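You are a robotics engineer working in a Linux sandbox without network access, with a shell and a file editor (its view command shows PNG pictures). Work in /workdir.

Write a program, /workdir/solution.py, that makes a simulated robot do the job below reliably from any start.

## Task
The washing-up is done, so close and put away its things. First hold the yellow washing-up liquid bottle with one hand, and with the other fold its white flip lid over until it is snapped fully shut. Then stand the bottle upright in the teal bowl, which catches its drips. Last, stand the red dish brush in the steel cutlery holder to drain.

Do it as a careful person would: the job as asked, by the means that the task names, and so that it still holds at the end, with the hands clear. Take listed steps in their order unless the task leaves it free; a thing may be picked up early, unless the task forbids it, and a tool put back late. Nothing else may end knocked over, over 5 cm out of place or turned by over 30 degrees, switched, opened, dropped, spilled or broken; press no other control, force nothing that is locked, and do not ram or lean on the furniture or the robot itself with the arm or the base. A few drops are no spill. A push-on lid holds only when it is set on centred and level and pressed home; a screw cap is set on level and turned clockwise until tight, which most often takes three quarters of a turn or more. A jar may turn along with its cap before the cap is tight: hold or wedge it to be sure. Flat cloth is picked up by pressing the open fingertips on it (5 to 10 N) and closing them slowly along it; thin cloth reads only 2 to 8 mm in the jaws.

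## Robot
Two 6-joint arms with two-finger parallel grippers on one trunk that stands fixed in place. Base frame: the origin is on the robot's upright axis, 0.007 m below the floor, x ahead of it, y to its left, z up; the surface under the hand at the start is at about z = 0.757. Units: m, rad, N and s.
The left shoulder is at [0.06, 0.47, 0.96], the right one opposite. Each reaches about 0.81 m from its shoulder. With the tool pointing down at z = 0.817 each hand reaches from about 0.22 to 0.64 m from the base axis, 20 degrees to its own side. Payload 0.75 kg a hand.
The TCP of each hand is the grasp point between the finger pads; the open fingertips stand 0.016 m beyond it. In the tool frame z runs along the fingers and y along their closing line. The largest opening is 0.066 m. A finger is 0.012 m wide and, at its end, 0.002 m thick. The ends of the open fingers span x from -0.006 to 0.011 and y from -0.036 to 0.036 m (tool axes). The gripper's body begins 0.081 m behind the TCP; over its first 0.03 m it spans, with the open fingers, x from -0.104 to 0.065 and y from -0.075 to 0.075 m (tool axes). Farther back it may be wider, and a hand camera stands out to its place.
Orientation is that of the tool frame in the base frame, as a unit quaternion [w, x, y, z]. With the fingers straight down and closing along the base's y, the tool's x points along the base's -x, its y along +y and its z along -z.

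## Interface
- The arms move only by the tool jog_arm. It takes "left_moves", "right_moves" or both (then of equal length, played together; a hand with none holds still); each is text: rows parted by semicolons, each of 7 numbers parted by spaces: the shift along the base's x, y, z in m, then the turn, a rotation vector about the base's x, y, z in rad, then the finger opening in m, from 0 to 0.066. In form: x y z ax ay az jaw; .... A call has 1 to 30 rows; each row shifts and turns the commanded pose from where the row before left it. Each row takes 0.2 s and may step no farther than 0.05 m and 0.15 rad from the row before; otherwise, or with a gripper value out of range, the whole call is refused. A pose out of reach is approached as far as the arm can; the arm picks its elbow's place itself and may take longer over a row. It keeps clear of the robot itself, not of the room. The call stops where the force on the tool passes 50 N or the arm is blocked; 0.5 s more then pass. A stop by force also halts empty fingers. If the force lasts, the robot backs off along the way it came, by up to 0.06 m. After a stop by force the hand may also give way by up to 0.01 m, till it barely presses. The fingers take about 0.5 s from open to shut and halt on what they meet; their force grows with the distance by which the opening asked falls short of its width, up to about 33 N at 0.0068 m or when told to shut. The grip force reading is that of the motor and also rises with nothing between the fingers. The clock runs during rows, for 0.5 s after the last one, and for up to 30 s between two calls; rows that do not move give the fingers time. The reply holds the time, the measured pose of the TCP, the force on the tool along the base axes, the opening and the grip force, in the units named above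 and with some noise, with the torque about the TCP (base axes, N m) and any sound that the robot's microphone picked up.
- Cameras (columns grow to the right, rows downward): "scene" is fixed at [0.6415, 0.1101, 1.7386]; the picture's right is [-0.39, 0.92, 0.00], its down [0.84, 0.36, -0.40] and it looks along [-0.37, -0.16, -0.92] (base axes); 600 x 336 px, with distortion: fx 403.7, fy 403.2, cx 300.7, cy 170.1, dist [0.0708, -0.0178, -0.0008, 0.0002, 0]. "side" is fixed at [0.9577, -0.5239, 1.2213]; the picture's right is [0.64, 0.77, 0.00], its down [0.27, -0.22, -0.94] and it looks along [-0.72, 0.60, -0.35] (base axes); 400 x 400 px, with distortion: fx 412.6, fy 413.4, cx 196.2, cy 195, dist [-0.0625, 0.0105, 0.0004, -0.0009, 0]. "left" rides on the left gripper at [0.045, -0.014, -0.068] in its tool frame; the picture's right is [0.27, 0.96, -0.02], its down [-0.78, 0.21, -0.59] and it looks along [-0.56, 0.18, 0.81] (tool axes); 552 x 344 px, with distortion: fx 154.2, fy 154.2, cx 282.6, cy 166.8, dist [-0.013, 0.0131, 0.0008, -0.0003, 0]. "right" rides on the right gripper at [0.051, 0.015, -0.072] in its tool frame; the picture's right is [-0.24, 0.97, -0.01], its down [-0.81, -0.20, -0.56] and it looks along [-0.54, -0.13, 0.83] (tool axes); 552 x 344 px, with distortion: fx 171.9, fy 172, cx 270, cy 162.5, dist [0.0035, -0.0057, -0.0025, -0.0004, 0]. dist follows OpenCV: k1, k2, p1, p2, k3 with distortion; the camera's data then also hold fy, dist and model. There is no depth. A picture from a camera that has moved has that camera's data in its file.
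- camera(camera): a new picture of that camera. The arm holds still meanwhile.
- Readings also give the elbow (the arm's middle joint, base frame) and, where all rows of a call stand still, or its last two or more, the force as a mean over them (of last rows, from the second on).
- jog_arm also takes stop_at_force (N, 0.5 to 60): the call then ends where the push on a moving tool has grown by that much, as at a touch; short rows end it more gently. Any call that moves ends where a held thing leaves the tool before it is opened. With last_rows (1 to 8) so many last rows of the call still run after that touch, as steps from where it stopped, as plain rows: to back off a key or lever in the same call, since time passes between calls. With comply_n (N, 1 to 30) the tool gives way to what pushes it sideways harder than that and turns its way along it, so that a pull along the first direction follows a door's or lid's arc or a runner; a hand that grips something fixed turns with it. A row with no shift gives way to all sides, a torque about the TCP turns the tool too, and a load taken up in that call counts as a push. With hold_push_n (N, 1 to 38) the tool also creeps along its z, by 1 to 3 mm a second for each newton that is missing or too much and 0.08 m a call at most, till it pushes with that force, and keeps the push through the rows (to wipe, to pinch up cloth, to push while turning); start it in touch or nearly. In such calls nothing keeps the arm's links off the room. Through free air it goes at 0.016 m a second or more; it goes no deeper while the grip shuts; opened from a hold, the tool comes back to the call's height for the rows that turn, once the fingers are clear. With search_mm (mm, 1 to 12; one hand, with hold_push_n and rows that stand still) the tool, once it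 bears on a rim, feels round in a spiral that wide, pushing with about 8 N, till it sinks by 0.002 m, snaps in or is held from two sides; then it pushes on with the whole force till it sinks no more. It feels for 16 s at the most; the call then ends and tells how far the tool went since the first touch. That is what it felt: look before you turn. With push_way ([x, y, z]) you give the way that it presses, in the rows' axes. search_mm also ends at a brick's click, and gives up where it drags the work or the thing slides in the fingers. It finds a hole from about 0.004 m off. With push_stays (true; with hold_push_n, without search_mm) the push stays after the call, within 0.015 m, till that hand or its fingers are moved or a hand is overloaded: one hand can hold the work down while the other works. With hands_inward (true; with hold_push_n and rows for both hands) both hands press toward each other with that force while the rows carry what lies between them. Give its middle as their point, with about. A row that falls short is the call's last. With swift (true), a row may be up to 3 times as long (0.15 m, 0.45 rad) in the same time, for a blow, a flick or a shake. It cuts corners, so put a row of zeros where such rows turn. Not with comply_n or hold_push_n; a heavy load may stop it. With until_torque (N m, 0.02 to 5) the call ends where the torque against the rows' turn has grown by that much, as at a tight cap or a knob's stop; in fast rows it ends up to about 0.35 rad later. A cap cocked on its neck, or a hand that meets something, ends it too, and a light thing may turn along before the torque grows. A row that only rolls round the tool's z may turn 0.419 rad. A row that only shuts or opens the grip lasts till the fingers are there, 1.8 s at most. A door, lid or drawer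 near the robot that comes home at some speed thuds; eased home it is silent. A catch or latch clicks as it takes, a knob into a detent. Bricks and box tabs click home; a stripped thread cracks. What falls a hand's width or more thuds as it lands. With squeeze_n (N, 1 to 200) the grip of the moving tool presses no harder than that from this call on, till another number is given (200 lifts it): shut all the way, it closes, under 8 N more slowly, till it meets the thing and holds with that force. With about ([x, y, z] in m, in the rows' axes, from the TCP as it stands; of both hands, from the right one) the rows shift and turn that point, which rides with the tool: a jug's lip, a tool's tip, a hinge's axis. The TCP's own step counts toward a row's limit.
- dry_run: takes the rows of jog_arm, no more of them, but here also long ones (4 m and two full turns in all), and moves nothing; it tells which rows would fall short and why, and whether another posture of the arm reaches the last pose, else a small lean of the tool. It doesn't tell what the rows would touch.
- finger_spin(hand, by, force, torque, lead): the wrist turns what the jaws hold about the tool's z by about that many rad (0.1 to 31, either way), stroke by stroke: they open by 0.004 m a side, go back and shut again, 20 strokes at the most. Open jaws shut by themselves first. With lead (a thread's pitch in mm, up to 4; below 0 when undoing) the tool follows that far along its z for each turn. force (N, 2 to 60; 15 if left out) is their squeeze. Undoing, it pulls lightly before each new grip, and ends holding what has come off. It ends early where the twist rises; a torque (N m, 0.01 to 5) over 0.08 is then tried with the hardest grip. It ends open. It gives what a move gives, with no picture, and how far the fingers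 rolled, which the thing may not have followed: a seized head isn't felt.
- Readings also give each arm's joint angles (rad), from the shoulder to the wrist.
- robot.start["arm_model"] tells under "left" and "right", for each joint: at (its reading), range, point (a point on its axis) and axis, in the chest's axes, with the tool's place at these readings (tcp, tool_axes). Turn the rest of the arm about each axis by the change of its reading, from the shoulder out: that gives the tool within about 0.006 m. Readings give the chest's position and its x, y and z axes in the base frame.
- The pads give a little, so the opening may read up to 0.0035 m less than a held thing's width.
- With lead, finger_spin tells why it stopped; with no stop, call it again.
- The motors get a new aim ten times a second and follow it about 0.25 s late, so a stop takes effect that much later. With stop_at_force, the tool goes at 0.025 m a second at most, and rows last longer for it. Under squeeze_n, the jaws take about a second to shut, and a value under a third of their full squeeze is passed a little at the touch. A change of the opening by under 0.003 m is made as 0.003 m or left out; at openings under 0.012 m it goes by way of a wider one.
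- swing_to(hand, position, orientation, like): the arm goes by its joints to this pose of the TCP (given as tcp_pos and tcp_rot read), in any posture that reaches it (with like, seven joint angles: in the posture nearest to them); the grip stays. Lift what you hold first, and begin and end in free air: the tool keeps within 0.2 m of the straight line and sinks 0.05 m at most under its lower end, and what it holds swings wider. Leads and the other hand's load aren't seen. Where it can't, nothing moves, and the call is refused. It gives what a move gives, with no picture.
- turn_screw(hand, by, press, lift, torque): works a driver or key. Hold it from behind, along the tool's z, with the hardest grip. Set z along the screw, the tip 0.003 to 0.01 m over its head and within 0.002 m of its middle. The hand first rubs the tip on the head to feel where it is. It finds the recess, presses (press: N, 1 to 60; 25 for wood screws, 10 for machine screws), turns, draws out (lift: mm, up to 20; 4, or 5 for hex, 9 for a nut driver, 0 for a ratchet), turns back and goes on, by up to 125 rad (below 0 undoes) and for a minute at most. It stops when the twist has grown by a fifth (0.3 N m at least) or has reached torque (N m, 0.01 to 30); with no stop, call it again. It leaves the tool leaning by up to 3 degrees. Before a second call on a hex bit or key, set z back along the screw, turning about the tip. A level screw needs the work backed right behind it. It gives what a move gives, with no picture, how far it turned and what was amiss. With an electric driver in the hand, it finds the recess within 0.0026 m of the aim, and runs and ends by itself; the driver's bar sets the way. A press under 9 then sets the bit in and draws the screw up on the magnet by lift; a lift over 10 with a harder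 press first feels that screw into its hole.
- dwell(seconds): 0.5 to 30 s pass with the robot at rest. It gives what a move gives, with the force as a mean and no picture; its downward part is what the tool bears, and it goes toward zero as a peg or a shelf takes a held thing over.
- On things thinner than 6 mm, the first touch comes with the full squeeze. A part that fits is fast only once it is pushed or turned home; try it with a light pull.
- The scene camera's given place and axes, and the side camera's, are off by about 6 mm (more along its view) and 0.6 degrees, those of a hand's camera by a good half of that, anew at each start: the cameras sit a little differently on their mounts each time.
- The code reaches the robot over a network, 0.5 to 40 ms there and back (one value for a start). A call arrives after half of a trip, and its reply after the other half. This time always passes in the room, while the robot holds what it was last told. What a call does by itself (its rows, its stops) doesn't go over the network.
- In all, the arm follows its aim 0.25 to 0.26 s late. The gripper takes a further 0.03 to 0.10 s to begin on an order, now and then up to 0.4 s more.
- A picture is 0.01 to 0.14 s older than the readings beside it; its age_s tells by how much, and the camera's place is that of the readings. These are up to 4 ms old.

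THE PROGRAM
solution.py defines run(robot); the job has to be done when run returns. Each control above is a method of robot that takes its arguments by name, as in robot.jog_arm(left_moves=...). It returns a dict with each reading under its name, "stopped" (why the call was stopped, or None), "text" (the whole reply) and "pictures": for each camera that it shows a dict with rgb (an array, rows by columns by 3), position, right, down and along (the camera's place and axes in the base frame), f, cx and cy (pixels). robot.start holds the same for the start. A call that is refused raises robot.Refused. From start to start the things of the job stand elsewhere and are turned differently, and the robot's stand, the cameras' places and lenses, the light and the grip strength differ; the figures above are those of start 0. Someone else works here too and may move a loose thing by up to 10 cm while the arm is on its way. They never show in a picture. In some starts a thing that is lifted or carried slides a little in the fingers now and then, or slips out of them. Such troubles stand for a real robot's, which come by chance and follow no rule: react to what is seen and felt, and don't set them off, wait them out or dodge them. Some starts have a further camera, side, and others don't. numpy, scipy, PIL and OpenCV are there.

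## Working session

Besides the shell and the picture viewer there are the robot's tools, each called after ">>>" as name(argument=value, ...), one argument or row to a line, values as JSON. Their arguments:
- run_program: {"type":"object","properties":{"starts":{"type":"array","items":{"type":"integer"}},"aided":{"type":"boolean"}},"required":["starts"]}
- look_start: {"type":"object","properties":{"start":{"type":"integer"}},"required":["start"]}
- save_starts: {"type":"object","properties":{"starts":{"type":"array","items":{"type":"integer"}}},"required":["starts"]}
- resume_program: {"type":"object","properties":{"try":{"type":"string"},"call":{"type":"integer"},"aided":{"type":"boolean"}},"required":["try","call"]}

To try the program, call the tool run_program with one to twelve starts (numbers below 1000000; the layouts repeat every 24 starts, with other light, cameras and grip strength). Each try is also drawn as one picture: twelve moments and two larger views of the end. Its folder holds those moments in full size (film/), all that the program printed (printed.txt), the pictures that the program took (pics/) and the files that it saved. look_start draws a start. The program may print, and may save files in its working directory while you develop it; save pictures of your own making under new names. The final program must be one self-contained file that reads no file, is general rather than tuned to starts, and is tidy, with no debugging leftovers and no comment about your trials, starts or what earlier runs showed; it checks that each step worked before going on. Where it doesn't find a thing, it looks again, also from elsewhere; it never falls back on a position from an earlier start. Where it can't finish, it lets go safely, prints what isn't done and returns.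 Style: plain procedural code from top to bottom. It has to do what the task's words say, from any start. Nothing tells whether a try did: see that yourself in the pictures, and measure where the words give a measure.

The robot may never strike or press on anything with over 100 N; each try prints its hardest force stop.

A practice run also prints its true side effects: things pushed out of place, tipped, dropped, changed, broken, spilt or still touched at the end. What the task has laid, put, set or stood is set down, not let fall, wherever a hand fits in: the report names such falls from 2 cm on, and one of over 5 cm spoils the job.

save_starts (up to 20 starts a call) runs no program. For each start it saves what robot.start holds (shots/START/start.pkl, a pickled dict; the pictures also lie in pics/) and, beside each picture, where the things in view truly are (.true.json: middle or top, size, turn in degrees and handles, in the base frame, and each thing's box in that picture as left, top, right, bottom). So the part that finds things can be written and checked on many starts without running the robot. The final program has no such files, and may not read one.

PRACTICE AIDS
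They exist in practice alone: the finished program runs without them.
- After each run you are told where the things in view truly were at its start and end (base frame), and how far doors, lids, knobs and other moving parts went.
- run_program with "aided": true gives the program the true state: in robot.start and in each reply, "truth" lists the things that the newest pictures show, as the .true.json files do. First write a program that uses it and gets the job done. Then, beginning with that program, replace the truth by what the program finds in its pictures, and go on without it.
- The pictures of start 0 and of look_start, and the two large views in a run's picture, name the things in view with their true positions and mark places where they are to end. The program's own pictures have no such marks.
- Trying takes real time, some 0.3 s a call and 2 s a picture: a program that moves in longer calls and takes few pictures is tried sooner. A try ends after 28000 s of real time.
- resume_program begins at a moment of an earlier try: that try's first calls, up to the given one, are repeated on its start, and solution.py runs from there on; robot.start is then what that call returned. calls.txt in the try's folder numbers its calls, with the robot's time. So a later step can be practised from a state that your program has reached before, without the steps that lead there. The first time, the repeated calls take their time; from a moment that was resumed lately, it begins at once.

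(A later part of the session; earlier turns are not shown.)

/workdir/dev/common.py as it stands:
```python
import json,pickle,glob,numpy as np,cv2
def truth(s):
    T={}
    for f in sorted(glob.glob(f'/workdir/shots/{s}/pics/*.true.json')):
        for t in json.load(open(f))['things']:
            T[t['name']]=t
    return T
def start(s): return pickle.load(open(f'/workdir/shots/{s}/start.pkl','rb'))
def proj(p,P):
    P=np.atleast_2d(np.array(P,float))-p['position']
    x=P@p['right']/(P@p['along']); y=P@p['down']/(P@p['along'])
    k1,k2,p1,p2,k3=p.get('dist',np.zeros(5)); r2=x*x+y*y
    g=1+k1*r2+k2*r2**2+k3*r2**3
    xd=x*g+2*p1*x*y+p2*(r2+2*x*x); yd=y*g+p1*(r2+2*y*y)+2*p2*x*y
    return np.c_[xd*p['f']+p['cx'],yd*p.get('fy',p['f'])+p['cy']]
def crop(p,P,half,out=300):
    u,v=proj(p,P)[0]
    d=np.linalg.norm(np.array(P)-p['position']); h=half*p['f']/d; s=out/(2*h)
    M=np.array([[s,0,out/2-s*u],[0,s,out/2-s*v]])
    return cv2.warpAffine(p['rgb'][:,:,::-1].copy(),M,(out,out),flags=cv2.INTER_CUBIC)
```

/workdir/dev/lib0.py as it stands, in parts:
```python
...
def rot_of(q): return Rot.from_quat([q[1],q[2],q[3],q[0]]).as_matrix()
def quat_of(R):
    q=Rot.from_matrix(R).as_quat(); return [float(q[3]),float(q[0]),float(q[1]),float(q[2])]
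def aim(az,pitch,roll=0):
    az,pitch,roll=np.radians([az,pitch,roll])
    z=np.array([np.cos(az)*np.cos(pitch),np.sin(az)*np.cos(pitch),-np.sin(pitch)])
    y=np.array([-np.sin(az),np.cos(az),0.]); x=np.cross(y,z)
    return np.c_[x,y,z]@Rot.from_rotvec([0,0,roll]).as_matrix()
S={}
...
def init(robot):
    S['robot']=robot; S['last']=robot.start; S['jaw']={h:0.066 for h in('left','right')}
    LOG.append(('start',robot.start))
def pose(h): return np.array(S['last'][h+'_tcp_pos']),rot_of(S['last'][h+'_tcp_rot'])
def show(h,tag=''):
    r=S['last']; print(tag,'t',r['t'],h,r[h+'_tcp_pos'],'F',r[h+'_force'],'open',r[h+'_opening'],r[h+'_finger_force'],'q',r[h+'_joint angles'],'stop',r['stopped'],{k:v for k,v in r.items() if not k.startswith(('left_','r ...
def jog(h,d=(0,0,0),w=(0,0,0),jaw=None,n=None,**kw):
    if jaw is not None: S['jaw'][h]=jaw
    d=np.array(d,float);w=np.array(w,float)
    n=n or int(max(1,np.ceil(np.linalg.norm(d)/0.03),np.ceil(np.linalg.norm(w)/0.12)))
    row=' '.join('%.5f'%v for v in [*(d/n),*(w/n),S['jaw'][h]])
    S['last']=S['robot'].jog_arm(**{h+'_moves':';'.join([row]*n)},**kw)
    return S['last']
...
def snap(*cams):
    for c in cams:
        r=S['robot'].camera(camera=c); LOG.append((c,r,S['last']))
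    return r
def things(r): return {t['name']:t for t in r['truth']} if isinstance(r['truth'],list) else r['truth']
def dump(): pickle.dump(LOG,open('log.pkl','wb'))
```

>>> run_program(
  starts=[0],
  aided=true,
)

```text
start 0: the program ran to its end; ended at 24 s after 38 calls; force stops 0; side effects: none; picture: runs/003_start0/film.png
truly, at the start (base frame, m): washing-up liquid bottle middle [0.406, -0.101, 0.847], turned -9.0 degrees; flip lid middle [0.439, -0.106, 0.947], turned to 144.8 degrees (shut 0.0, open 150.0); bowl top [0.485, 0.163, 0.764], turned 56.0 degrees; dish brush middle [0.284, -0.151, 0.777], turned 84.0 degrees; spoon holder top [0.433, -0.244, 0.761], turned 35.0 degrees; steel spoon holder middle [0.433, -0.244, 0.815], turned 35.0 degrees; flask cup middle [0.578, -0.399, 0.989], turned -92.0 degrees; teal bowl middle [0.485, 0.163, 0.795], turned 56.0 degrees; vacuum flask middle [0.578, -0.399, 0.884], turned -92.0 degrees; big wash pot middle [0.383, -0.488, 0.82], turned -135.0 degrees; steel wok turner middle [0.479, -0.503, 0.858], turned 170.0 degrees
truly, at the end (base frame, m): washing-up liquid bottle middle [0.406, -0.101, 0.847], turned -9.0 degrees; flip lid middle [0.439, -0.106, 0.947], turned to 144.8 degrees (shut 0.0, open 150.0); bowl top [0.485, 0.163, 0.764], turned 56.0 degrees; dish brush middle [0.284, -0.151, 0.777], turned 84.0 degrees; spoon holder top [0.433, -0.244, 0.761], turned 35.0 degrees; steel spoon holder middle [0.433, -0.244, 0.815], turned 35.0 degrees; blue scouring sponge middle [0.623, -0.236, 0.767]; flask cup middle [0.578, -0.399, 0.989], turned -92.0 degrees; teal bowl middle [0.485, 0.163, 0.795], turned 56.0 degrees; vacuum flask middle [0.578, -0.399, 0.884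], turned -92.0 degrees; big wash pot middle [0.383, -0.488, 0.82], turned -135.0 degrees; steel wok turner middle [0.479, -0.503, 0.858], turned 170.0 degrees; small white bowl middle [0.782, -0.183, 0.933], turned 10.0 degrees; mint green pan middle [0.769, -0.177, 0.895], turned 151.0 degrees; soap dispenser pump middle [0.68, 0.228, 0.916], slid to -0.0 (shut 0.0, open 0.013); green plate middle [0.833, -0.058, 0.913], turned 1.0 degrees
truly, parts that move: flip lid turns from 0 (shut) to 150 (open) degrees: 144.8 at the start, 144.8 to 144.8 on the way, 144.8 at the end; soap dispenser pump slides from 0 (shut) to 13 (open) mm: -0 at the start, -0 to -0 on the way, -0 at the end
t': 39, 'foot_top_z': [0.752, 0.964]}], 'pictures': {}}
goto err [ 0.2 -0.5  1. ] rot [0.2 1.  0.8] t 13.7 right [0.3002, -0.3305, 1.101] F [9.4, 3.0, 7.5] open 0.0659 0.1 q [0.239, -0.644, 0.0, 2.15, 0.457, 1.107, -0.738] stop None {"right joints allow a turn about the tool's z of": [3.665, -2.269]}
goto err [-0.   1.4  2.3] rot [3.5 6.2 3.1] t 17.0 left [0.3064, 0.0598, 1.0477] F [4.8, -13.5, 0.3] open 0.0659 0.2 q [1.058, -0.101, 0.0, 2.114, -1.239, 0.07, 1.333] stop None {'left hand out of reach, approached as far as the arm can': "row 14 (row 14: the arm can't take that pose from this posture; short by 0.003 m and 0.105 rad)", "left joints allow a turn about the tool's z of": [4.712, -1.745]}
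goto err [-39.3  63.4  83.2] rot [2.7 5.8 2.7] t 17.9 left [0.3069, 0.058, 1.0512] F [2.8, -7.1, -0.3] open 0.0659 0.2 q [1.056, -0.101, 0.0, 2.114, -1.518, 0.059, 1.611] stop None {'left hand out of reach, approached as far as the arm can': "row 1 (row 1: the arm can't take that pose from this posture; short by 0.023 m and 0.035 rad)", "left joints allow a turn about the tool's z of": [5.061, -1.571]}
goto err [-5.   5.4 -2.1] rot [ 1.  -0.4 -0.3] t 19.7 left [0.3412, -0.0, 0.9659] F [-8.8, 10.6, 2.4] open 0.0659 0.1 q [1.042, 0.264, 0.0, 2.028, -3.06, 0.361, 3.06] stop None {"left joints allow a turn about the tool's z of": [6.109, 0.0]}
goto err [ 0.1 -0.5  0.6] rot [ 0.2 -0.6  0.1] t 20.8 left [0.3762, -0.0537, 0.9481] F [-8.2, 13.3, 1.6] open 0.0659 0.0 q [1.037, 0.466, 0.0, 1.77, -3.053, 0.318, 3.056] stop None {"left joints allow a turn about the tool's z of": [6.109, 0.0]}
goto err [ 0.9 -1.2 -0.1] rot [ 0.2 -0.6  0.1] t 21.5 left [0.377, -0.0544, 0.9474] F [-5.8, 10.7, 2.6] open 0.0659 0.0 q [1.037, 0.469, 0.0, 1.765, -3.053, 0.316, 3.054] stop None {"left joints allow a turn about the tool's z of": [0.0, 0.0]}
goto err [-11.5 -62.6  54.2] rot [-6.8  7.   3.6] t 23.5 right [0.3225, -0.224, 1.0154] F [1.4, -1.6, 8.2] open 0.0659 0.0 q [0.749, -0.456, 0.0, 2.517, 0.257, 0.03, -0.271] stop None {'right hand out of reach, approached as far as the arm can': "row 6 (row 6: the arm can't take that pose from this posture; short by 0.023 m and 0.052 rad)", "right joints allow a turn about the tool's z of": [3.665, -3.84]}
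goto err [-0.8  0.7 -1.7] rot [ 0.4 -0.4  0. ] t 24.4 left [0.4052, -0.1003, 0.9253] F [-9.6, 15.7, 1.2] open 0.0659 0.1 q [1.033, 0.656, 0.0, 1.506, -3.047, 0.241, 3.047] stop None {"left joints allow a turn about the tool's z of": [0.0, 0.0]}
```

```bash
cd /workdir; ls runs/003_start0 runs/003_start0/*/; cut -c1-1500 runs/003_start0/printed.txt | head -70; cat runs/003_start0/calls.txt | cut -c1-150 | head
```

```text
runs/003_start0:
calls.txt
film
film.png
log.pkl
pics
printed.txt
solution.py

runs/003_start0/film/:
00_0s.png
01_5s.png
02_5s.png
03_11s.png
04_17s.png
05_17s.png
06_17s.png
07_23s.png
08_23s.png
09_24s.png
10_24s.png
11_24s.png

runs/003_start0/pics/:
000_left.json
000_left.png
000_right.json
000_right.png
000_scene.json
000_scene.png
000_side.json
000_side.png
018_left.json
018_left.png
023_left.json
023_left.png
024_right.json
024_right.png
025_scene.json
025_scene.png
026_side.json
026_side.png
029_left.json
029_left.png
032_left.json
032_left.png
035_right.json
035_right.png
036_scene.json
036_scene.png
037_side.json
037_side.png
039_left.json
039_left.png
040_right.json
040_right.png
041_scene.json
041_scene.png
042_side.json
042_side.png
<class 'list'> [{'name': 'washing-up liquid bottle', 'centre': [0.406, -0.101, 0.847], 'size': [0.051, 0.064, 0.18], 'yaw': -9.0, 'tilt': 0, 'foot_top_z': [0.757, 0.937]}, {'name': 'flip lid', 'centre': [0.439, -0.106, 0.947], 'handles': [[0.454, -0.108, 0.959]], 'moves': 'turns', 'axis': [0.16, 0.99, 0.0], 'pivot': [0.423, -0.103, 0.94], 'now': 144.8, 'shut_open': [0.0, 150.0]}, {'name': 'bowl', 'top': [0.485, 0.163, 0.764], 'size': [0.073, 0.073], 'yaw': 56.0}, {'name': 'dish brush', 'centre': [0.284, -0.151, 0.777], 'size': [0.25, 0.05, 0.039], 'yaw': 84.0, 'tilt': 0, 'foot_top_z': [0.757, 0.797], 'handles':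 [[0.277, -0.215, 0.77]]}, {'name': 'spoon holder', 'top': [0.433, -0.244, 0.761], 'size': [0.066, 0.066], 'yaw': 35.0}, {'name': 'steel spoon holder', 'centre': [0.433, -0.244, 0.815], 'size': [0.1, 0.098, 0.115], 'yaw': 35.0, 'tilt': 0, 'foot_top_z': [0.757, 0.872]}, {'name': 'flask cup', 'centre': [0.578, -0.399, 0.989], 'size': [0.074, 0.072, 0.066], 'yaw': -92.0, 'tilt': 0, 'foot_top_z': [0.956, 1.022]}, {'name': 'teal bowl', 'centre': [0.485, 0.163, 0.795], 'size': [0.154, 0.15, 0.075], 'yaw': 56.0, 'tilt': 0, 'foot_top_z': [0.757, 0.832]}, {'name': 'vacuum flask', 'centre': [0.578, -0.399, 0.884], 'size': [0.076, 0.076, 0.253], 'yaw': -92.0, 'tilt': 0, 'foot_top_z': [0.757, 1.01]}, {'name': 'big wash pot', 'centre': [0.383, -0.488, 0.82], 'size': [0.284, 0.359, 0.126], 'yaw': -135.0, 'tilt': 0, 'foot_top_z': [0.757, 0.883]}, {'name': 'steel wok turner', 'centre':
t: 0.9
left_tcp_pos: [0.2893, 0.0813, 1.0744]
left_tcp_rot: [-0.009, 0.0, 1.0, 0.013]
left_force: [12.0, -20.9, 11.5]
left_moment: [0.26, 0.08, 0.05]
left_opening: 0.0659
left_finger_force: 0.1
left_joint angles: [1.037, 0.365, 0.0, 1.023, 0.002, 1.787, 1.037]
left_elbow: [0.1429, 0.3301, 1.2189]
right_tcp_pos: [0.2891, -0.205, 1.1138]
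right_tcp_rot: [-0.003, 0.001, 1.0, -0.004]
right_force: [1.9, 1.7, 1.9]
right_moment: [-0.07, 0.08, 0.0]
right_opening: 0.0659
right_finger_force: 0.1
right_joint angles: [0.859, -0.009, 0.0, 1.401, -0.002, 1.759, 0.859]
right_elbow: [0.097, -0.427, 1.261]
left joints allow a turn about the tool's z of: [4.014, -1.92]
chest position: [0.0, 0.0001, 0.9599]
chest axes: [[1.0, 0.0, 0.0], [0.0, 1.0, 0.0], [0.0, 0.0, 1.0]] ['stopped', 'text', 't', 'left_tcp_pos', 'left_tcp_rot', 'left_force', 'left_moment', 'left_opening', 'left_finger_force', 'left_joint angles', 'left_elbow', 'right_tcp_pos', 'right_tcp_rot', 'right_force', 'right_moment', 'right_opening', 'right_finger_force', 'right_joint angles', 'right_elbow', "left joints allow a turn about the tool's z of", 'chest position', 'chest axes', 'truth', 'pictures'] []
still t 1.7 left [0.289, 0.0821, 1.0737] F [11.2, -22.9, 10.9] open 0.0659 0.2 q [1.037, 0.361, 0.0, 1.03, 0.002, 1.784, 1.037] stop None {"left joints allow a turn about the tool's z of": [4.014, -1.92]}
still t 2.4 left [0.289, 0.0821, 1.0737] F [12.9, -22.4, 10.3] open 0.0659 0.1 q [1.037, 0.361, 0.0, 1.03, 0.002, 1.784, 1.037] stop None {"left joints allow a turn about the tool's z of": [4.014, -1.92]}
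still t 3.1 left [0.289, 0.0821, 1.0737] F [12.5, -23.4, 10.6] open 0.0659 0.0 q [1.037, 0.361, 0.0, 1.03, 0.002, 1.784, 1.037] stop None {"left joints allow a turn about the tool's z of": [4.014, -1.92]}
up3 t 3.8 left [0.2888, 0.0831, 1.0736] F [-2.0, 2.7, -9.4] open 0.0659 0.1 q [1.035, 0.361, 0.0, 1.03, 0.002, 1.789, 1.035] stop None {"left joints allow a turn about the tool's z of": [4.014, -1.92]}
up3 t 4.5 left [0.2884, 0.0842, 1.0761] F [-2.7, 3.6, -9.4] open 0.0659 0.1 q [1.035, 0.361, 0.0, 1.021, 0.002, 1.798, 1.035] stop None {"left joints allow a turn about the tool's z of": [4.014, -1.92]}
up3 t 5.2 left [0.2886, 0.0839, 1.0827] F [-4.3, 7.0, -10.4] open 0.0659 0.1 q [1.035, 0.361, 0.0, 0.998, 0.002, 1.813, 1.035] stop None {"left joints allow a turn about the tool's z of": [4.014, -1.92]}
up3 t 5.9 left [0.2883, 0.0841, 1.0865] F [-4.2, 8.8, -11.0] open 0.0659 0.0 q [1.035, 0.361, 0.0, 0.986, 0.002, 1.824, 1.035] stop None {"left joints allow a turn about the tool's z of": [4.014, -1.92]}
dn3 t 6.7 left [0.2888, 0.0835, 1.0864] F [7.2, -13.0, 7.6] open 0.0659 0.1 q [1.035, 0.361, 0.0, 0.986, 0.002, 1.822, 1.035] stop None {"left joints allow a turn about the tool's z of": [4.014, -1.92]}
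dn3 t 7.4 left [0.2891, 0.0829, 1.0829] F [11.2, -18.6, 10.7] open 0.0659 0.0 q [1.035, 0.361, 0.0, 0.998, 0.002, 1.808, 1.035] stop None {"left joints allow a turn about the tool's z of": [4.014, -1.92]}
dn3 t 8.1 left [0.2892, 0.0829, 1.0772] F [11.8, -20.6, 10.3] open 0.0659 0.1 q [1.035, 0.361, 0.0, 1.018, 0.002, 1.794, 1.035] stop None {"left joints allow a turn about the tool's z of": [4.014, -1.92]}
dn3 t 8.8 left [0.2893, 0.0827, 1.0739] F [12.3, -22.0, 9.3] open 0.0659 0.1 q [1.035, 0.36, 0.0, 1.03, 0.002, 1.784, 1.035] stop None {"left joints allow a turn about the tool's z of": [4.014, -1.92]}
x3 t 9.5 left [0.2912, 0.0838, 1.0736] F [5.4, -9.7, 1.5] open 0.0659 0.0 q [1.03, 0.36, 0.0, 1.031, 0.002, 1.782, 1.03] stop None {"left joints allow a turn about the tool's z of": [4.014, -1.92]}
x3 t 10.2 left [0.2935, 0.0847, 1.0747] F [-5.0, 8.6, -11.2] open 0.0659 0.0 q [1.025, 0.36, 0.0, 1.028, 0.002, 1.782, 1.025] stop None {"left joints allow a turn about the tool's z of": [4.014, -1.92]}
x3 t 10.9 left [0.2961, 0.0852, 1.078] F [-8.2, 12.4, -10.8] open 0.0659 0.1 q [1.019, 0.36, 0.0, 1.018, 0.002, 1.785, 1.019] stop None {"left joints allow a turn about the tool's z of": [4.014, -1.92]}
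taken ['stopped', 'text', 'taken', 'truth', 'pictures']
{'stopped': None, 'text': 'left hand would fall short: row 1 (row 1: the arm is stretched; short by 0.401 m and 0.0 rad; no clear posture reaches the last pose from here)', 'left hand would fall short': 'row 1 (row 1: the arm is stretched; short by 0.401 m and 0.0 rad; no clear posture reaches the last pose from here)', 'truth': [{'name': 'washing-up liquid bottle', 'centre': [0.406, -0.101, 0.847], 'size': [0.051, 0.064, 0.18], 'yaw': -9.0, 'tilt': 0, 'foot_top_z': [0.757, 0.937]}, {'name': 'flip lid', 'centre': [0.439, -0.106, 0.947], 'handles': [[0.454, -0.108, 0.959]], 'moves': 'turns', 'axis': [0.16, 0.99, 0.0], 'pivot': [0.423, -0.103, 0.94], 'now': 144.8, 'shut_open': [0.0, 150.0]}, {'name': 'bowl', 'top': [0.485, 0.163, 0.764], 'size': [0.073, 0.073], 'yaw': 56.0}, {'name': 'dish brush', 'centre': [0.284, -0.151, 0.777], 'size': [0.25, 0.05, 0.039], 'yaw': 84.0, 'tilt': 0, 'foot_top_z': [0.757, 0.797], 'handles': [[0.277, -0.215, 0.77]]}, {'name': 'spoon holder', 'top': [0.433, -0.244, 0.761], 'size': [0.066, 0.066], 'yaw': 35.0}, {'name': 'steel spoon holder', 'centre': [0.433, -0.244, 0.815], 'size': [0.1, 0.098, 0.115], 'yaw': 35.0, 'tilt': 0, 'foot_top_z': [0.757, 0.872]}, {'name': 'teal bowl', 'centre': [0.485, 0.163, 0.795], 'size': [0.154, 0.15, 0.075], 'yaw': 56.0, 'tilt': 0, 'foot_top_z': [0.757, 0.832]}, {'name': 'flask cup', 'centre': [0.578, -0.399, 0.989], 'size': [0.074, 0.072, 0.066], 'yaw': -92.0, 'tilt': 0, 'foot_top_z': [0.956, 1.022]}, {'name': 'vac
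goto err [ 0.2 -0.5  1. ] rot [0.2 1.  0.8] t 13.7 right [0.3002, -0.3305, 1.101] F [9.4, 3.0, 7.5] open 0.0659 0.1 q [0.239, -0.644, 0.0, 2.15, 0.457, 1.107, -0.738] stop None {"right joints allow a turn about the tool's z of": [3.665, -2.269]}
goto err [-0.   1.4  2.3] rot [3.5 6.2 3.1] t 17.0 left [0.3064, 0.0598, 1.0477] F [4.8, -13.5, 0.3] open 0.0659 0.2 q [1.058, -0.101, 0.0, 2.114, -1.239, 0.07, 1.333] stop None {'left hand out of reach, approached as far as the arm can': "row 14 (row 14: the arm can't take that pose from this posture; short by 0.003 m and 0.105 rad)", "left joints allow a turn about the tool's z of": [4.712, -1.745]}
goto err [-39.3  63.4  83.2] rot [2.7 5.8 2.7] t 17.9 left [0.3069, 0.058, 1.0512] F [2.8, -7.1, -0.3] open 0.0659 0.2 q [1.056, -0.101, 0.0, 2.114, -1.518, 0.059, 1.611] stop None {'left hand out of reach, approached as far as the arm can': "row 1 (row 1: the arm can't take that pose from this posture; short by 0.023 m and 0.035 rad)", "left joints allow a turn about the tool's z of": [5.061, -1.571]}
goto err [-5.   5.4 -2.1] rot [ 1.  -0.4 -0.3] t 19.7 left [0.3412, -0.0, 0.9659] F [-8.8, 10.6, 2.4] open 0.0659 0.1 q [1.042, 0.264, 0.0, 2.028, -3.06, 0.361, 3.06] stop None {"left joints allow a turn about the tool's z of": [6.109, 0.0]}
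goto err [ 0.1 -0.5  0.6] rot [ 0.2 -0.6  0.1] t 20.8 left [0.3762, -0.0537, 0.9481] F [-8.2, 13.3, 1.6] open 0.0659 0.0 q [1.037, 0.466, 0.0, 1.77, -3.053, 0.318, 3.056] stop None {"left joints allow a turn about the tool's z of": [6.109, 0.0]}
goto err [ 0.9 -1.2 -0.1] rot [ 0.2 -0.6  0.1] t 21.5 left [0.377, -0.0544, 0.9474] F [-5.8, 10.7, 2.6] open 0.0659 0.0 q [1.037, 0.469, 0.0, 1.765, -3.053, 0.316, 3.054] stop None {"left joints allow a turn about the tool's z of": [0.0, 0.0]}
goto err [-11.5 -62.6  54.2] rot [-6.8  7.   3.6] t 23.5 right [0.3225, -0.224, 1.0154] F [1.4, -1.6, 8.2] open 0.0659 0.0 q [0.749, -0.456, 0.0, 2.517, 0.257, 0.03, -0.271] stop None {'right hand out of reach, approached as far as the arm can': "row 6 (row 6: the arm can't take that pose from this posture; short by 0.023 m and 0.052 rad)", "right joints allow a turn about the tool's z of": [3.665, -3.84]}
goto err [-0.8  0.7 -1.7] rot [ 0.4 -0.4  0. ] t 24.4 left [0.4052, -0.1003, 0.9253] F [-9.6, 15.7, 1.2] open 0.0659 0.1 q [1.033, 0.656, 0.0, 1.506, -3.047, 0.241, 3.047] stop None {"left joints allow a turn about the tool's z of": [0.0, 0.0]}
1 0.9 s jog_arm
2 1.7 s jog_arm
3 2.4 s jog_arm
4 3.1 s jog_arm
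5 3.8 s jog_arm
6 4.5 s jog_arm
7 5.2 s jog_arm
8 5.9 s jog_arm
9 6.7 s jog_arm
10 7.4 s jog_arm
```

View /workdir/runs/003_start0/film.png

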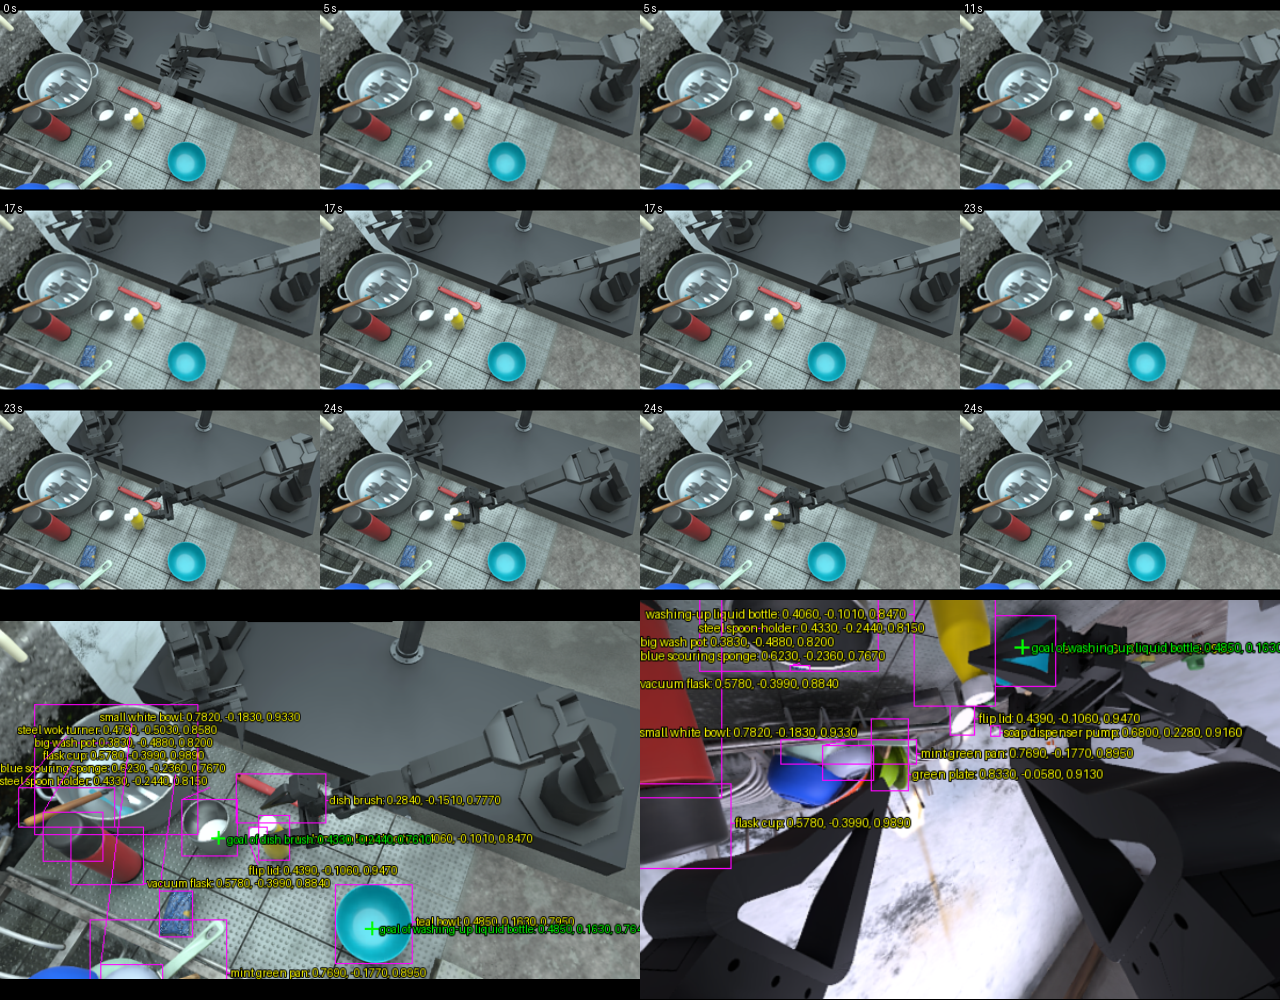

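```bash
cd /workdir/dev; cat >> common.py <<'E'
def sheet(files,out,cols=3,size=(600,380)):
    ims=[]
    for f in files:
        im=cv2.imread(f) if isinstance(f,str) else f
        s=min(size[0]/im.shape[1],size[1]/im.shape[0]); im=cv2.resize(im,None,fx=s,fy=s,interpolation=cv2.INTER_CUBIC if s>1 else cv2.INTER_AREA)[:size[1],:size[0]]
        c=np.zeros((size[1],size[0],3),np.uint8); c[:im.shape[0],:im.shape[1]]=im
        if isinstance(f,str): cv2.putText(c,f.split('/')[-1][:-4],(5,18),0,0.55,(0,255,255),2)
        ims.append(c)
    while len(ims)%cols: ims.append(np.zeros_like(ims[0]))
    cv2.imwrite(out,np.vstack([np.hstack(ims[i:i+cols]) for i in range(0,len(ims),cols)]))
E
python3 -c "
from common import *
from lib0 import rot_of
L=pickle.load(open('../runs/003_start0/log.pkl','rb'))
ims=[]
for e in L[1:]:
    c,r,l=e; p=r['pictures'][c]; im=p['rgb'][:,:,::-1].copy()
    for h in('left','right'):
        P=np.array(l[h+'_tcp_pos']);R=rot_of(l[h+'_tcp_rot'])
        for o in ([0,0,0],[0,0.033,0.016],[0,-0.033,0.016],[0,0,-0.2]):
            X=P+R@o
            if (X-p['position'])@p['along']>0.02:
                u,v=proj(p,X)[0]; cv2.circle(im,(int(round(u)),int(round(v))),1,(0,255,0),-1)
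    for X in ([0.406,-0.101,0.937],[0.406,-0.101,0.757],[0.454,-0.108,0.959]):
        u,v=proj(p,X)[0]; cv2.circle(im,(int(round(u)),int(round(v))),1,(0,0,255),-1)
    if c in('scene','side'): im=crop(dict(p,rgb=im[:,:,::-1]),[0.38,-0.08,0.98],0.22,400)
    ims.append(im)
sheet([ims[i] for i in (1,5,6,9,10,11,12,13,4)],'../pics/a.png')
"
```

```text
(no output)
```

View /workdir/pics/a.png

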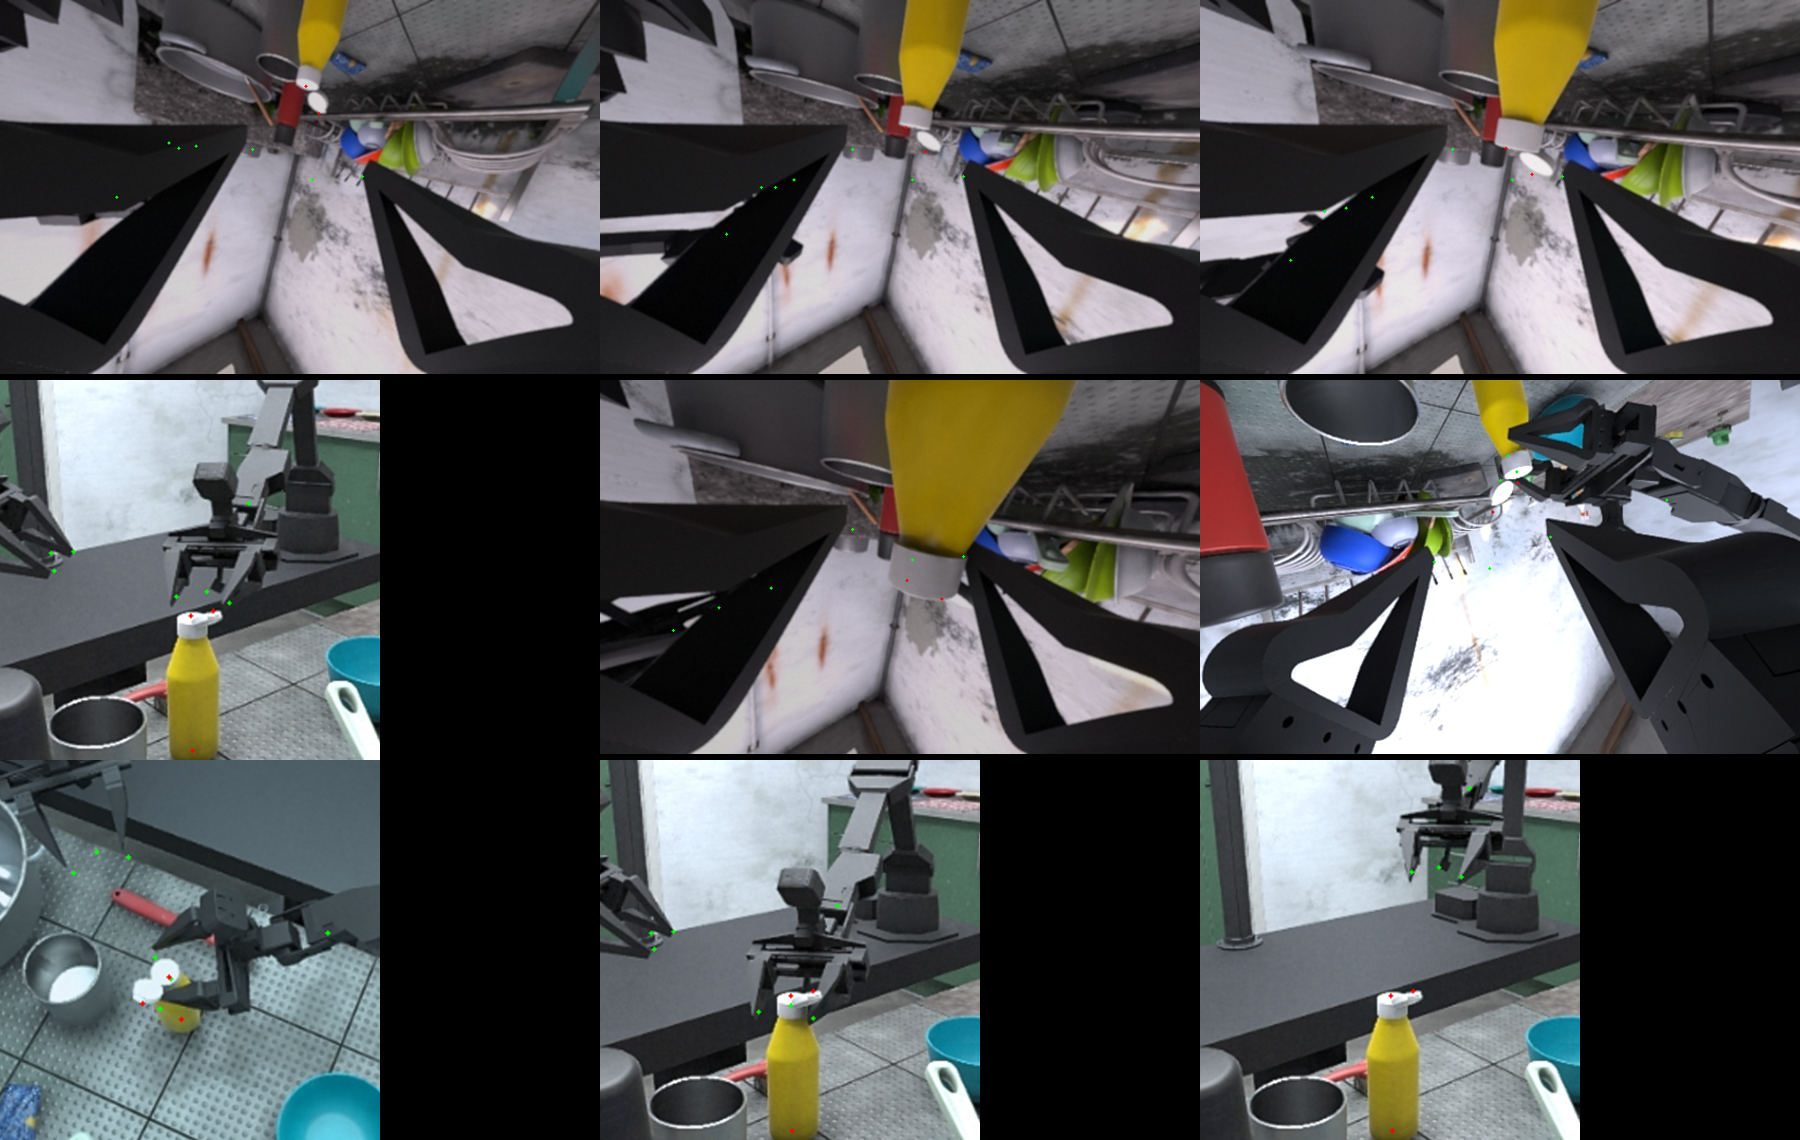

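```bash
cd /workdir/dev; cat >> lib0.py <<'E'
SIGN={'left':-1,'right':1}
SH={'left':np.array([0.06,0.47,0.96]),'right':np.array([0.06,-0.47,0.96])}
L1,L2,L3,A1=np.hypot(0.05955,0.3),0.3,0.1997,np.arctan2(0.05955,0.3)
def Rx(a): c,s=np.cos(a),np.sin(a); return np.array([[1,0,0],[0,c,-s],[0,s,c]])
def Ry(a): c,s=np.cos(a),np.sin(a); return np.array([[c,0,s],[0,1,0],[-s,0,c]])
def Rz(a): c,s=np.cos(a),np.sin(a); return np.array([[c,-s,0],[s,c,0],[0,0,1]])
F2T=Ry(np.pi/2)
def fk(h,q):
    s=SIGN[h]; A=Rz(s*q[0]); e=SH[h]+A@Ry(q[1]+A1)@[0,0,L1]; F=A@Ry(q[1]+q[3]-np.pi/2); w=e+F[:,0]*L2
    R=F@Rx(s*q[4])@Ry(q[5])@Rx(s*q[6])@F2T
    return w+L3*R[:,2],R
def wrap(a): return (a+np.pi)%(2*np.pi)-np.pi
LO=np.array([-3.05,-1.81,0,0.04,-3.0,-1.8,-3.0]);HI=np.array([3.05,1.22,0,3.1,3.0,2.17,3.0])
def iks(h,p,R):
    s=SIGN[h]; w=np.array(p)-L3*R[:,2]-SH[h]; az=np.arctan2(w[1],w[0]); r=np.hypot(w[0],w[1]); d=np.hypot(r,w[2])
    if d>L1+L2-0.003: return []
    el=np.arctan2(w[2],r); a=np.arccos((L1*L1+d*d-L2*L2)/(2*L1*d)); b=np.arccos((L2*L2+d*d-L1*L1)/(2*L2*d))
    q1=np.pi/2-el-a-A1; fp=b-el; q3=fp+np.pi/2-q1
    M=(Rz(az)@Ry(fp)).T@R@F2T.T
    q5=np.arccos(np.clip(M[0,0],-1,1)); q4=np.arctan2(M[1,0],-M[2,0]); q6=np.arctan2(M[0,1],M[0,2])
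    out=[np.array([s*az,q1,0,q3,s*wrap(q4+k*np.pi),q5*(1-2*k),s*wrap(q6+k*np.pi)]) for k in(0,1)]
    return [q for q in out if np.all(q>=LO) and np.all(q<=HI)]
def swing(h,p,R,like=None):
    if like is None:
        c=iks(h,p,R)
        if not c: print('no ik',p); return False
        like=min(c,key=lambda q:abs(q[4])+0.5*abs(q[6]))
    try: S['last']=S['robot'].swing_to(hand=h,position=[float(v) for v in p],orientation=quat_of(R),like=[float(v) for v in like])
    except S['robot'].Refused as e: print('refused',e); return False
    p1,R1=pose(h)
    show(h,'swing err %s rot %s like %s'%(np.round((p1-p)*1000,1),np.round(np.degrees(Rot.from_matrix(R1@R.T).as_rotvec()),1),np.round(like,2)))
    return True
E
python3 -c "
from common import *
from lib0 import *
L=pickle.load(open('../runs/003_start0/log.pkl','rb'))
for e in L[1::3]:
    l=e[2]
    for h in SIGN:
        q=l[h+'_joint angles'];p,R=fk(h,q);R1=rot_of(l[h+'_tcp_rot'])
        print(np.round((p-l[h+'_tcp_pos'])*1000,1),np.round(np.degrees(Rot.from_matrix(R1@R.T).as_rotvec()),2),q,np.round(iks(h,p,R),3).tolist())
for s in range(40):
    d=start(s)
    o=[]
    for h in SIGN:
        p=d['pictures'][h];R=rot_of(d[h+'_tcp_rot'])
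        o+=[np.round(R.T@(p['position']-d[h+'_tcp_pos']),3),np.round(R.T@p['along'],2),round(p['f'])]
    if s%2==0: print(*o)
"
cat > e2.py <<'E'
def run(robot):
    init(robot)
    T=things(robot.start)
    B=np.array(T['washing-up liquid bottle']['centre'])
    for h in SIGN:
        s=SIGN[h]; swing(h,[0.33,-s*0.45,1.15],aim(0,70))
    snap('scene')
    for h in SIGN:
        s=SIGN[h]
        v=B-SH[h]; nat=np.degrees(np.arctan2(v[1],v[0]))
        u=v/np.linalg.norm(v[:2]); u[2]=0
        for back,z,dev,pitch,roll in [(0.15,1.1,0,90,0),(0.15,1.05,0,85,60),(0.15,1.05,0,85,-60),(0.1,1.03,0,65,0),(0.1,1.03,30,55,0),(0.1,1.03,-30,55,0),(0.2,1.0,0,65,0),(0.08,1.03,25,35,170),(0.08,1.03,-25,35,170),(0.05,1.03,-25,15,170),(0.05,1.03,25,15,-170),(0.0,1.1,0,45,90),(0.0,1.1,0,45,-90)]:
            p=B-u*back; p[2]=z
            if swing(h,p,aim(nat+dev,pitch,roll)):
                jog(h); snap(h)
        swing(h,[0.33,-s*0.45,1.15],aim(0,70))
    dump()
E
cat lib0.py e2.py > ../solution.py
```

```text
[ 0.3  0.  -0.4] [ 0.05 -0.05  0.02] [1.019, 0.36, 0.0, 1.018, 0.002, 1.785, 1.019] [[1.019, 0.36, 0.0, 1.018, 0.002, 1.785, 1.019]]
[-0.1 -0.1  0.4] [ 0.02  0.08 -0.09] [0.859, -0.009, 0.0, 1.401, -0.002, 1.759, 0.859] [[0.859, -0.009, 0.0, 1.401, -0.002, 1.759, 0.859]]
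[-0.3 -0.1 -1. ] [-0.31 -0.07  0.07] [1.058, -0.101, 0.0, 2.114, -1.239, 0.07, 1.333] [[1.058, -0.101, 0.0, 2.114, -1.239, 0.07, 1.333], [1.058, -0.101, 0.0, 2.114, 1.903, -0.07, -1.809]]
[-0.1  0.  -0.8] [ 0.02 -0.08 -0.06] [0.239, -0.644, 0.0, 2.154, 0.457, 1.103, -0.737] [[0.239, -0.644, 0.0, 2.154, 0.457, 1.103, -0.737], [0.239, -0.644, 0.0, 2.154, -2.685, -1.103, 2.405]]
[-0.5 -0.3  0.5] [-0.1   0.03  0.12] [1.037, 0.469, 0.0, 1.765, -3.053, 0.316, 3.054] [[1.037, 0.469, 0.0, 1.765, 0.089, -0.316, -0.088]]
[-0.1  0.  -0.8] [ 0.02 -0.08 -0.06] [0.239, -0.644, 0.0, 2.154, 0.457, 1.103, -0.737] [[0.239, -0.644, 0.0, 2.154, 0.457, 1.103, -0.737], [0.239, -0.644, 0.0, 2.154, -2.685, -1.103, 2.405]]
[-0.5 -0.3  0.5] [-0.1   0.03  0.12] [1.037, 0.469, 0.0, 1.765, -3.053, 0.316, 3.054] [[1.037, 0.469, 0.0, 1.765, 0.089, -0.316, -0.088]]
[-0.3 -0.2 -0.2] [ 0.1   0.06 -0.04] [0.749, -0.456, 0.0, 2.517, 0.257, 0.03, -0.271] [[0.749, -0.456, 0.0, 2.517, 0.257, 0.03, -0.271], [0.749, -0.456, 0.0, 2.517, -2.885, -0.03, 2.871]]
[0.2 0.  0.2] [0.01 0.02 0.05] [1.033, 0.656, 0.0, 1.506, -3.047, 0.241, 3.047] [[1.033, 0.656, 0.0, 1.506, 0.095, -0.241, -0.095]]
[-0.1 -0.4 -0.2] [ 0.03 -0.01  0.03] [0.749, -0.456, 0.0, 2.517, 0.25, 0.03, -0.262] [[0.749, -0.456, 0.0, 2.517, 0.25, 0.03, -0.262], [0.749, -0.456, 0.0, 2.517, -2.892, -0.03, 2.88]]
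[ 0.046 -0.016 -0.068] [-0.56  0.17  0.81] 154 [ 0.052  0.014 -0.071] [-0.54 -0.13  0.83] 172
[ 0.058 -0.021 -0.074] [-0.59  0.14  0.8 ] 156 [ 0.048  0.015 -0.069] [-0.59 -0.12  0.8 ] 202
[ 0.058 -0.013 -0.071] [-0.61  0.22  0.76] 154 [ 0.055  0.019 -0.073] [-0.54 -0.09  0.84] 235
[ 0.053 -0.015 -0.07 ] [-0.56  0.13  0.82] 159 [ 0.052  0.017 -0.069] [-0.52 -0.2   0.83] 167
[ 0.055 -0.01  -0.069] [-0.56  0.1   0.82] 164 [ 0.051  0.011 -0.07 ] [-0.59 -0.14  0.8 ] 159
[ 0.052 -0.02  -0.067] [-0.58  0.15  0.8 ] 188 [ 0.057  0.01  -0.07 ] [-0.58 -0.11  0.8 ] 134
[ 0.051 -0.02  -0.072] [-0.63  0.17  0.76] 128 [ 0.053  0.018 -0.068] [-0.54 -0.08  0.84] 160
[ 0.051 -0.015 -0.072] [-0.62  0.11  0.78] 159 [ 0.054  0.014 -0.07 ] [-0.63 -0.19  0.75] 141
[ 0.047 -0.021 -0.068] [-0.59  0.14  0.79] 156 [ 0.047  0.019 -0.069] [-0.6  -0.14  0.79] 146
[ 0.057 -0.015 -0.072] [-0.61  0.2   0.77] 226 [ 0.047  0.015 -0.071] [-0.52 -0.13  0.85] 168
[ 0.046 -0.02  -0.068] [-0.57  0.17  0.81] 128 [ 0.056  0.012 -0.07 ] [-0.52 -0.2   0.83] 142
[ 0.048 -0.02  -0.068] [-0.56  0.11  0.82] 132 [ 0.046  0.018 -0.068] [-0.61 -0.18  0.77] 132
[ 0.053 -0.019 -0.069] [-0.61  0.19  0.77] 168 [ 0.05   0.01  -0.071] [-0.62 -0.19  0.76] 135
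[ 0.046 -0.018 -0.07 ] [-0.56  0.14  0.82] 156 [ 0.057  0.01  -0.073] [-0.54 -0.13  0.83] 136
[ 0.054 -0.017 -0.072] [-0.57  0.13  0.81] 180 [ 0.048  0.009 -0.07 ] [-0.64 -0.13  0.75] 142
[ 0.052 -0.011 -0.07 ] [-0.55  0.17  0.82] 130 [ 0.048  0.012 -0.071] [-0.56 -0.2   0.81] 113
[ 0.054 -0.01  -0.072] [-0.52  0.15  0.84] 225 [ 0.052  0.008 -0.067] [-0.53 -0.14  0.84] 156
[ 0.05  -0.012 -0.073] [-0.56  0.19  0.8 ] 163 [ 0.052  0.019 -0.072] [-0.62 -0.12  0.78] 226
[ 0.048 -0.019 -0.068] [-0.6   0.2   0.78] 157 [ 0.048  0.017 -0.068] [-0.6  -0.22  0.77] 159
[ 0.056 -0.019 -0.072] [-0.59  0.22  0.78] 169 [ 0.051  0.009 -0.071] [-0.53 -0.11  0.84] 225
```

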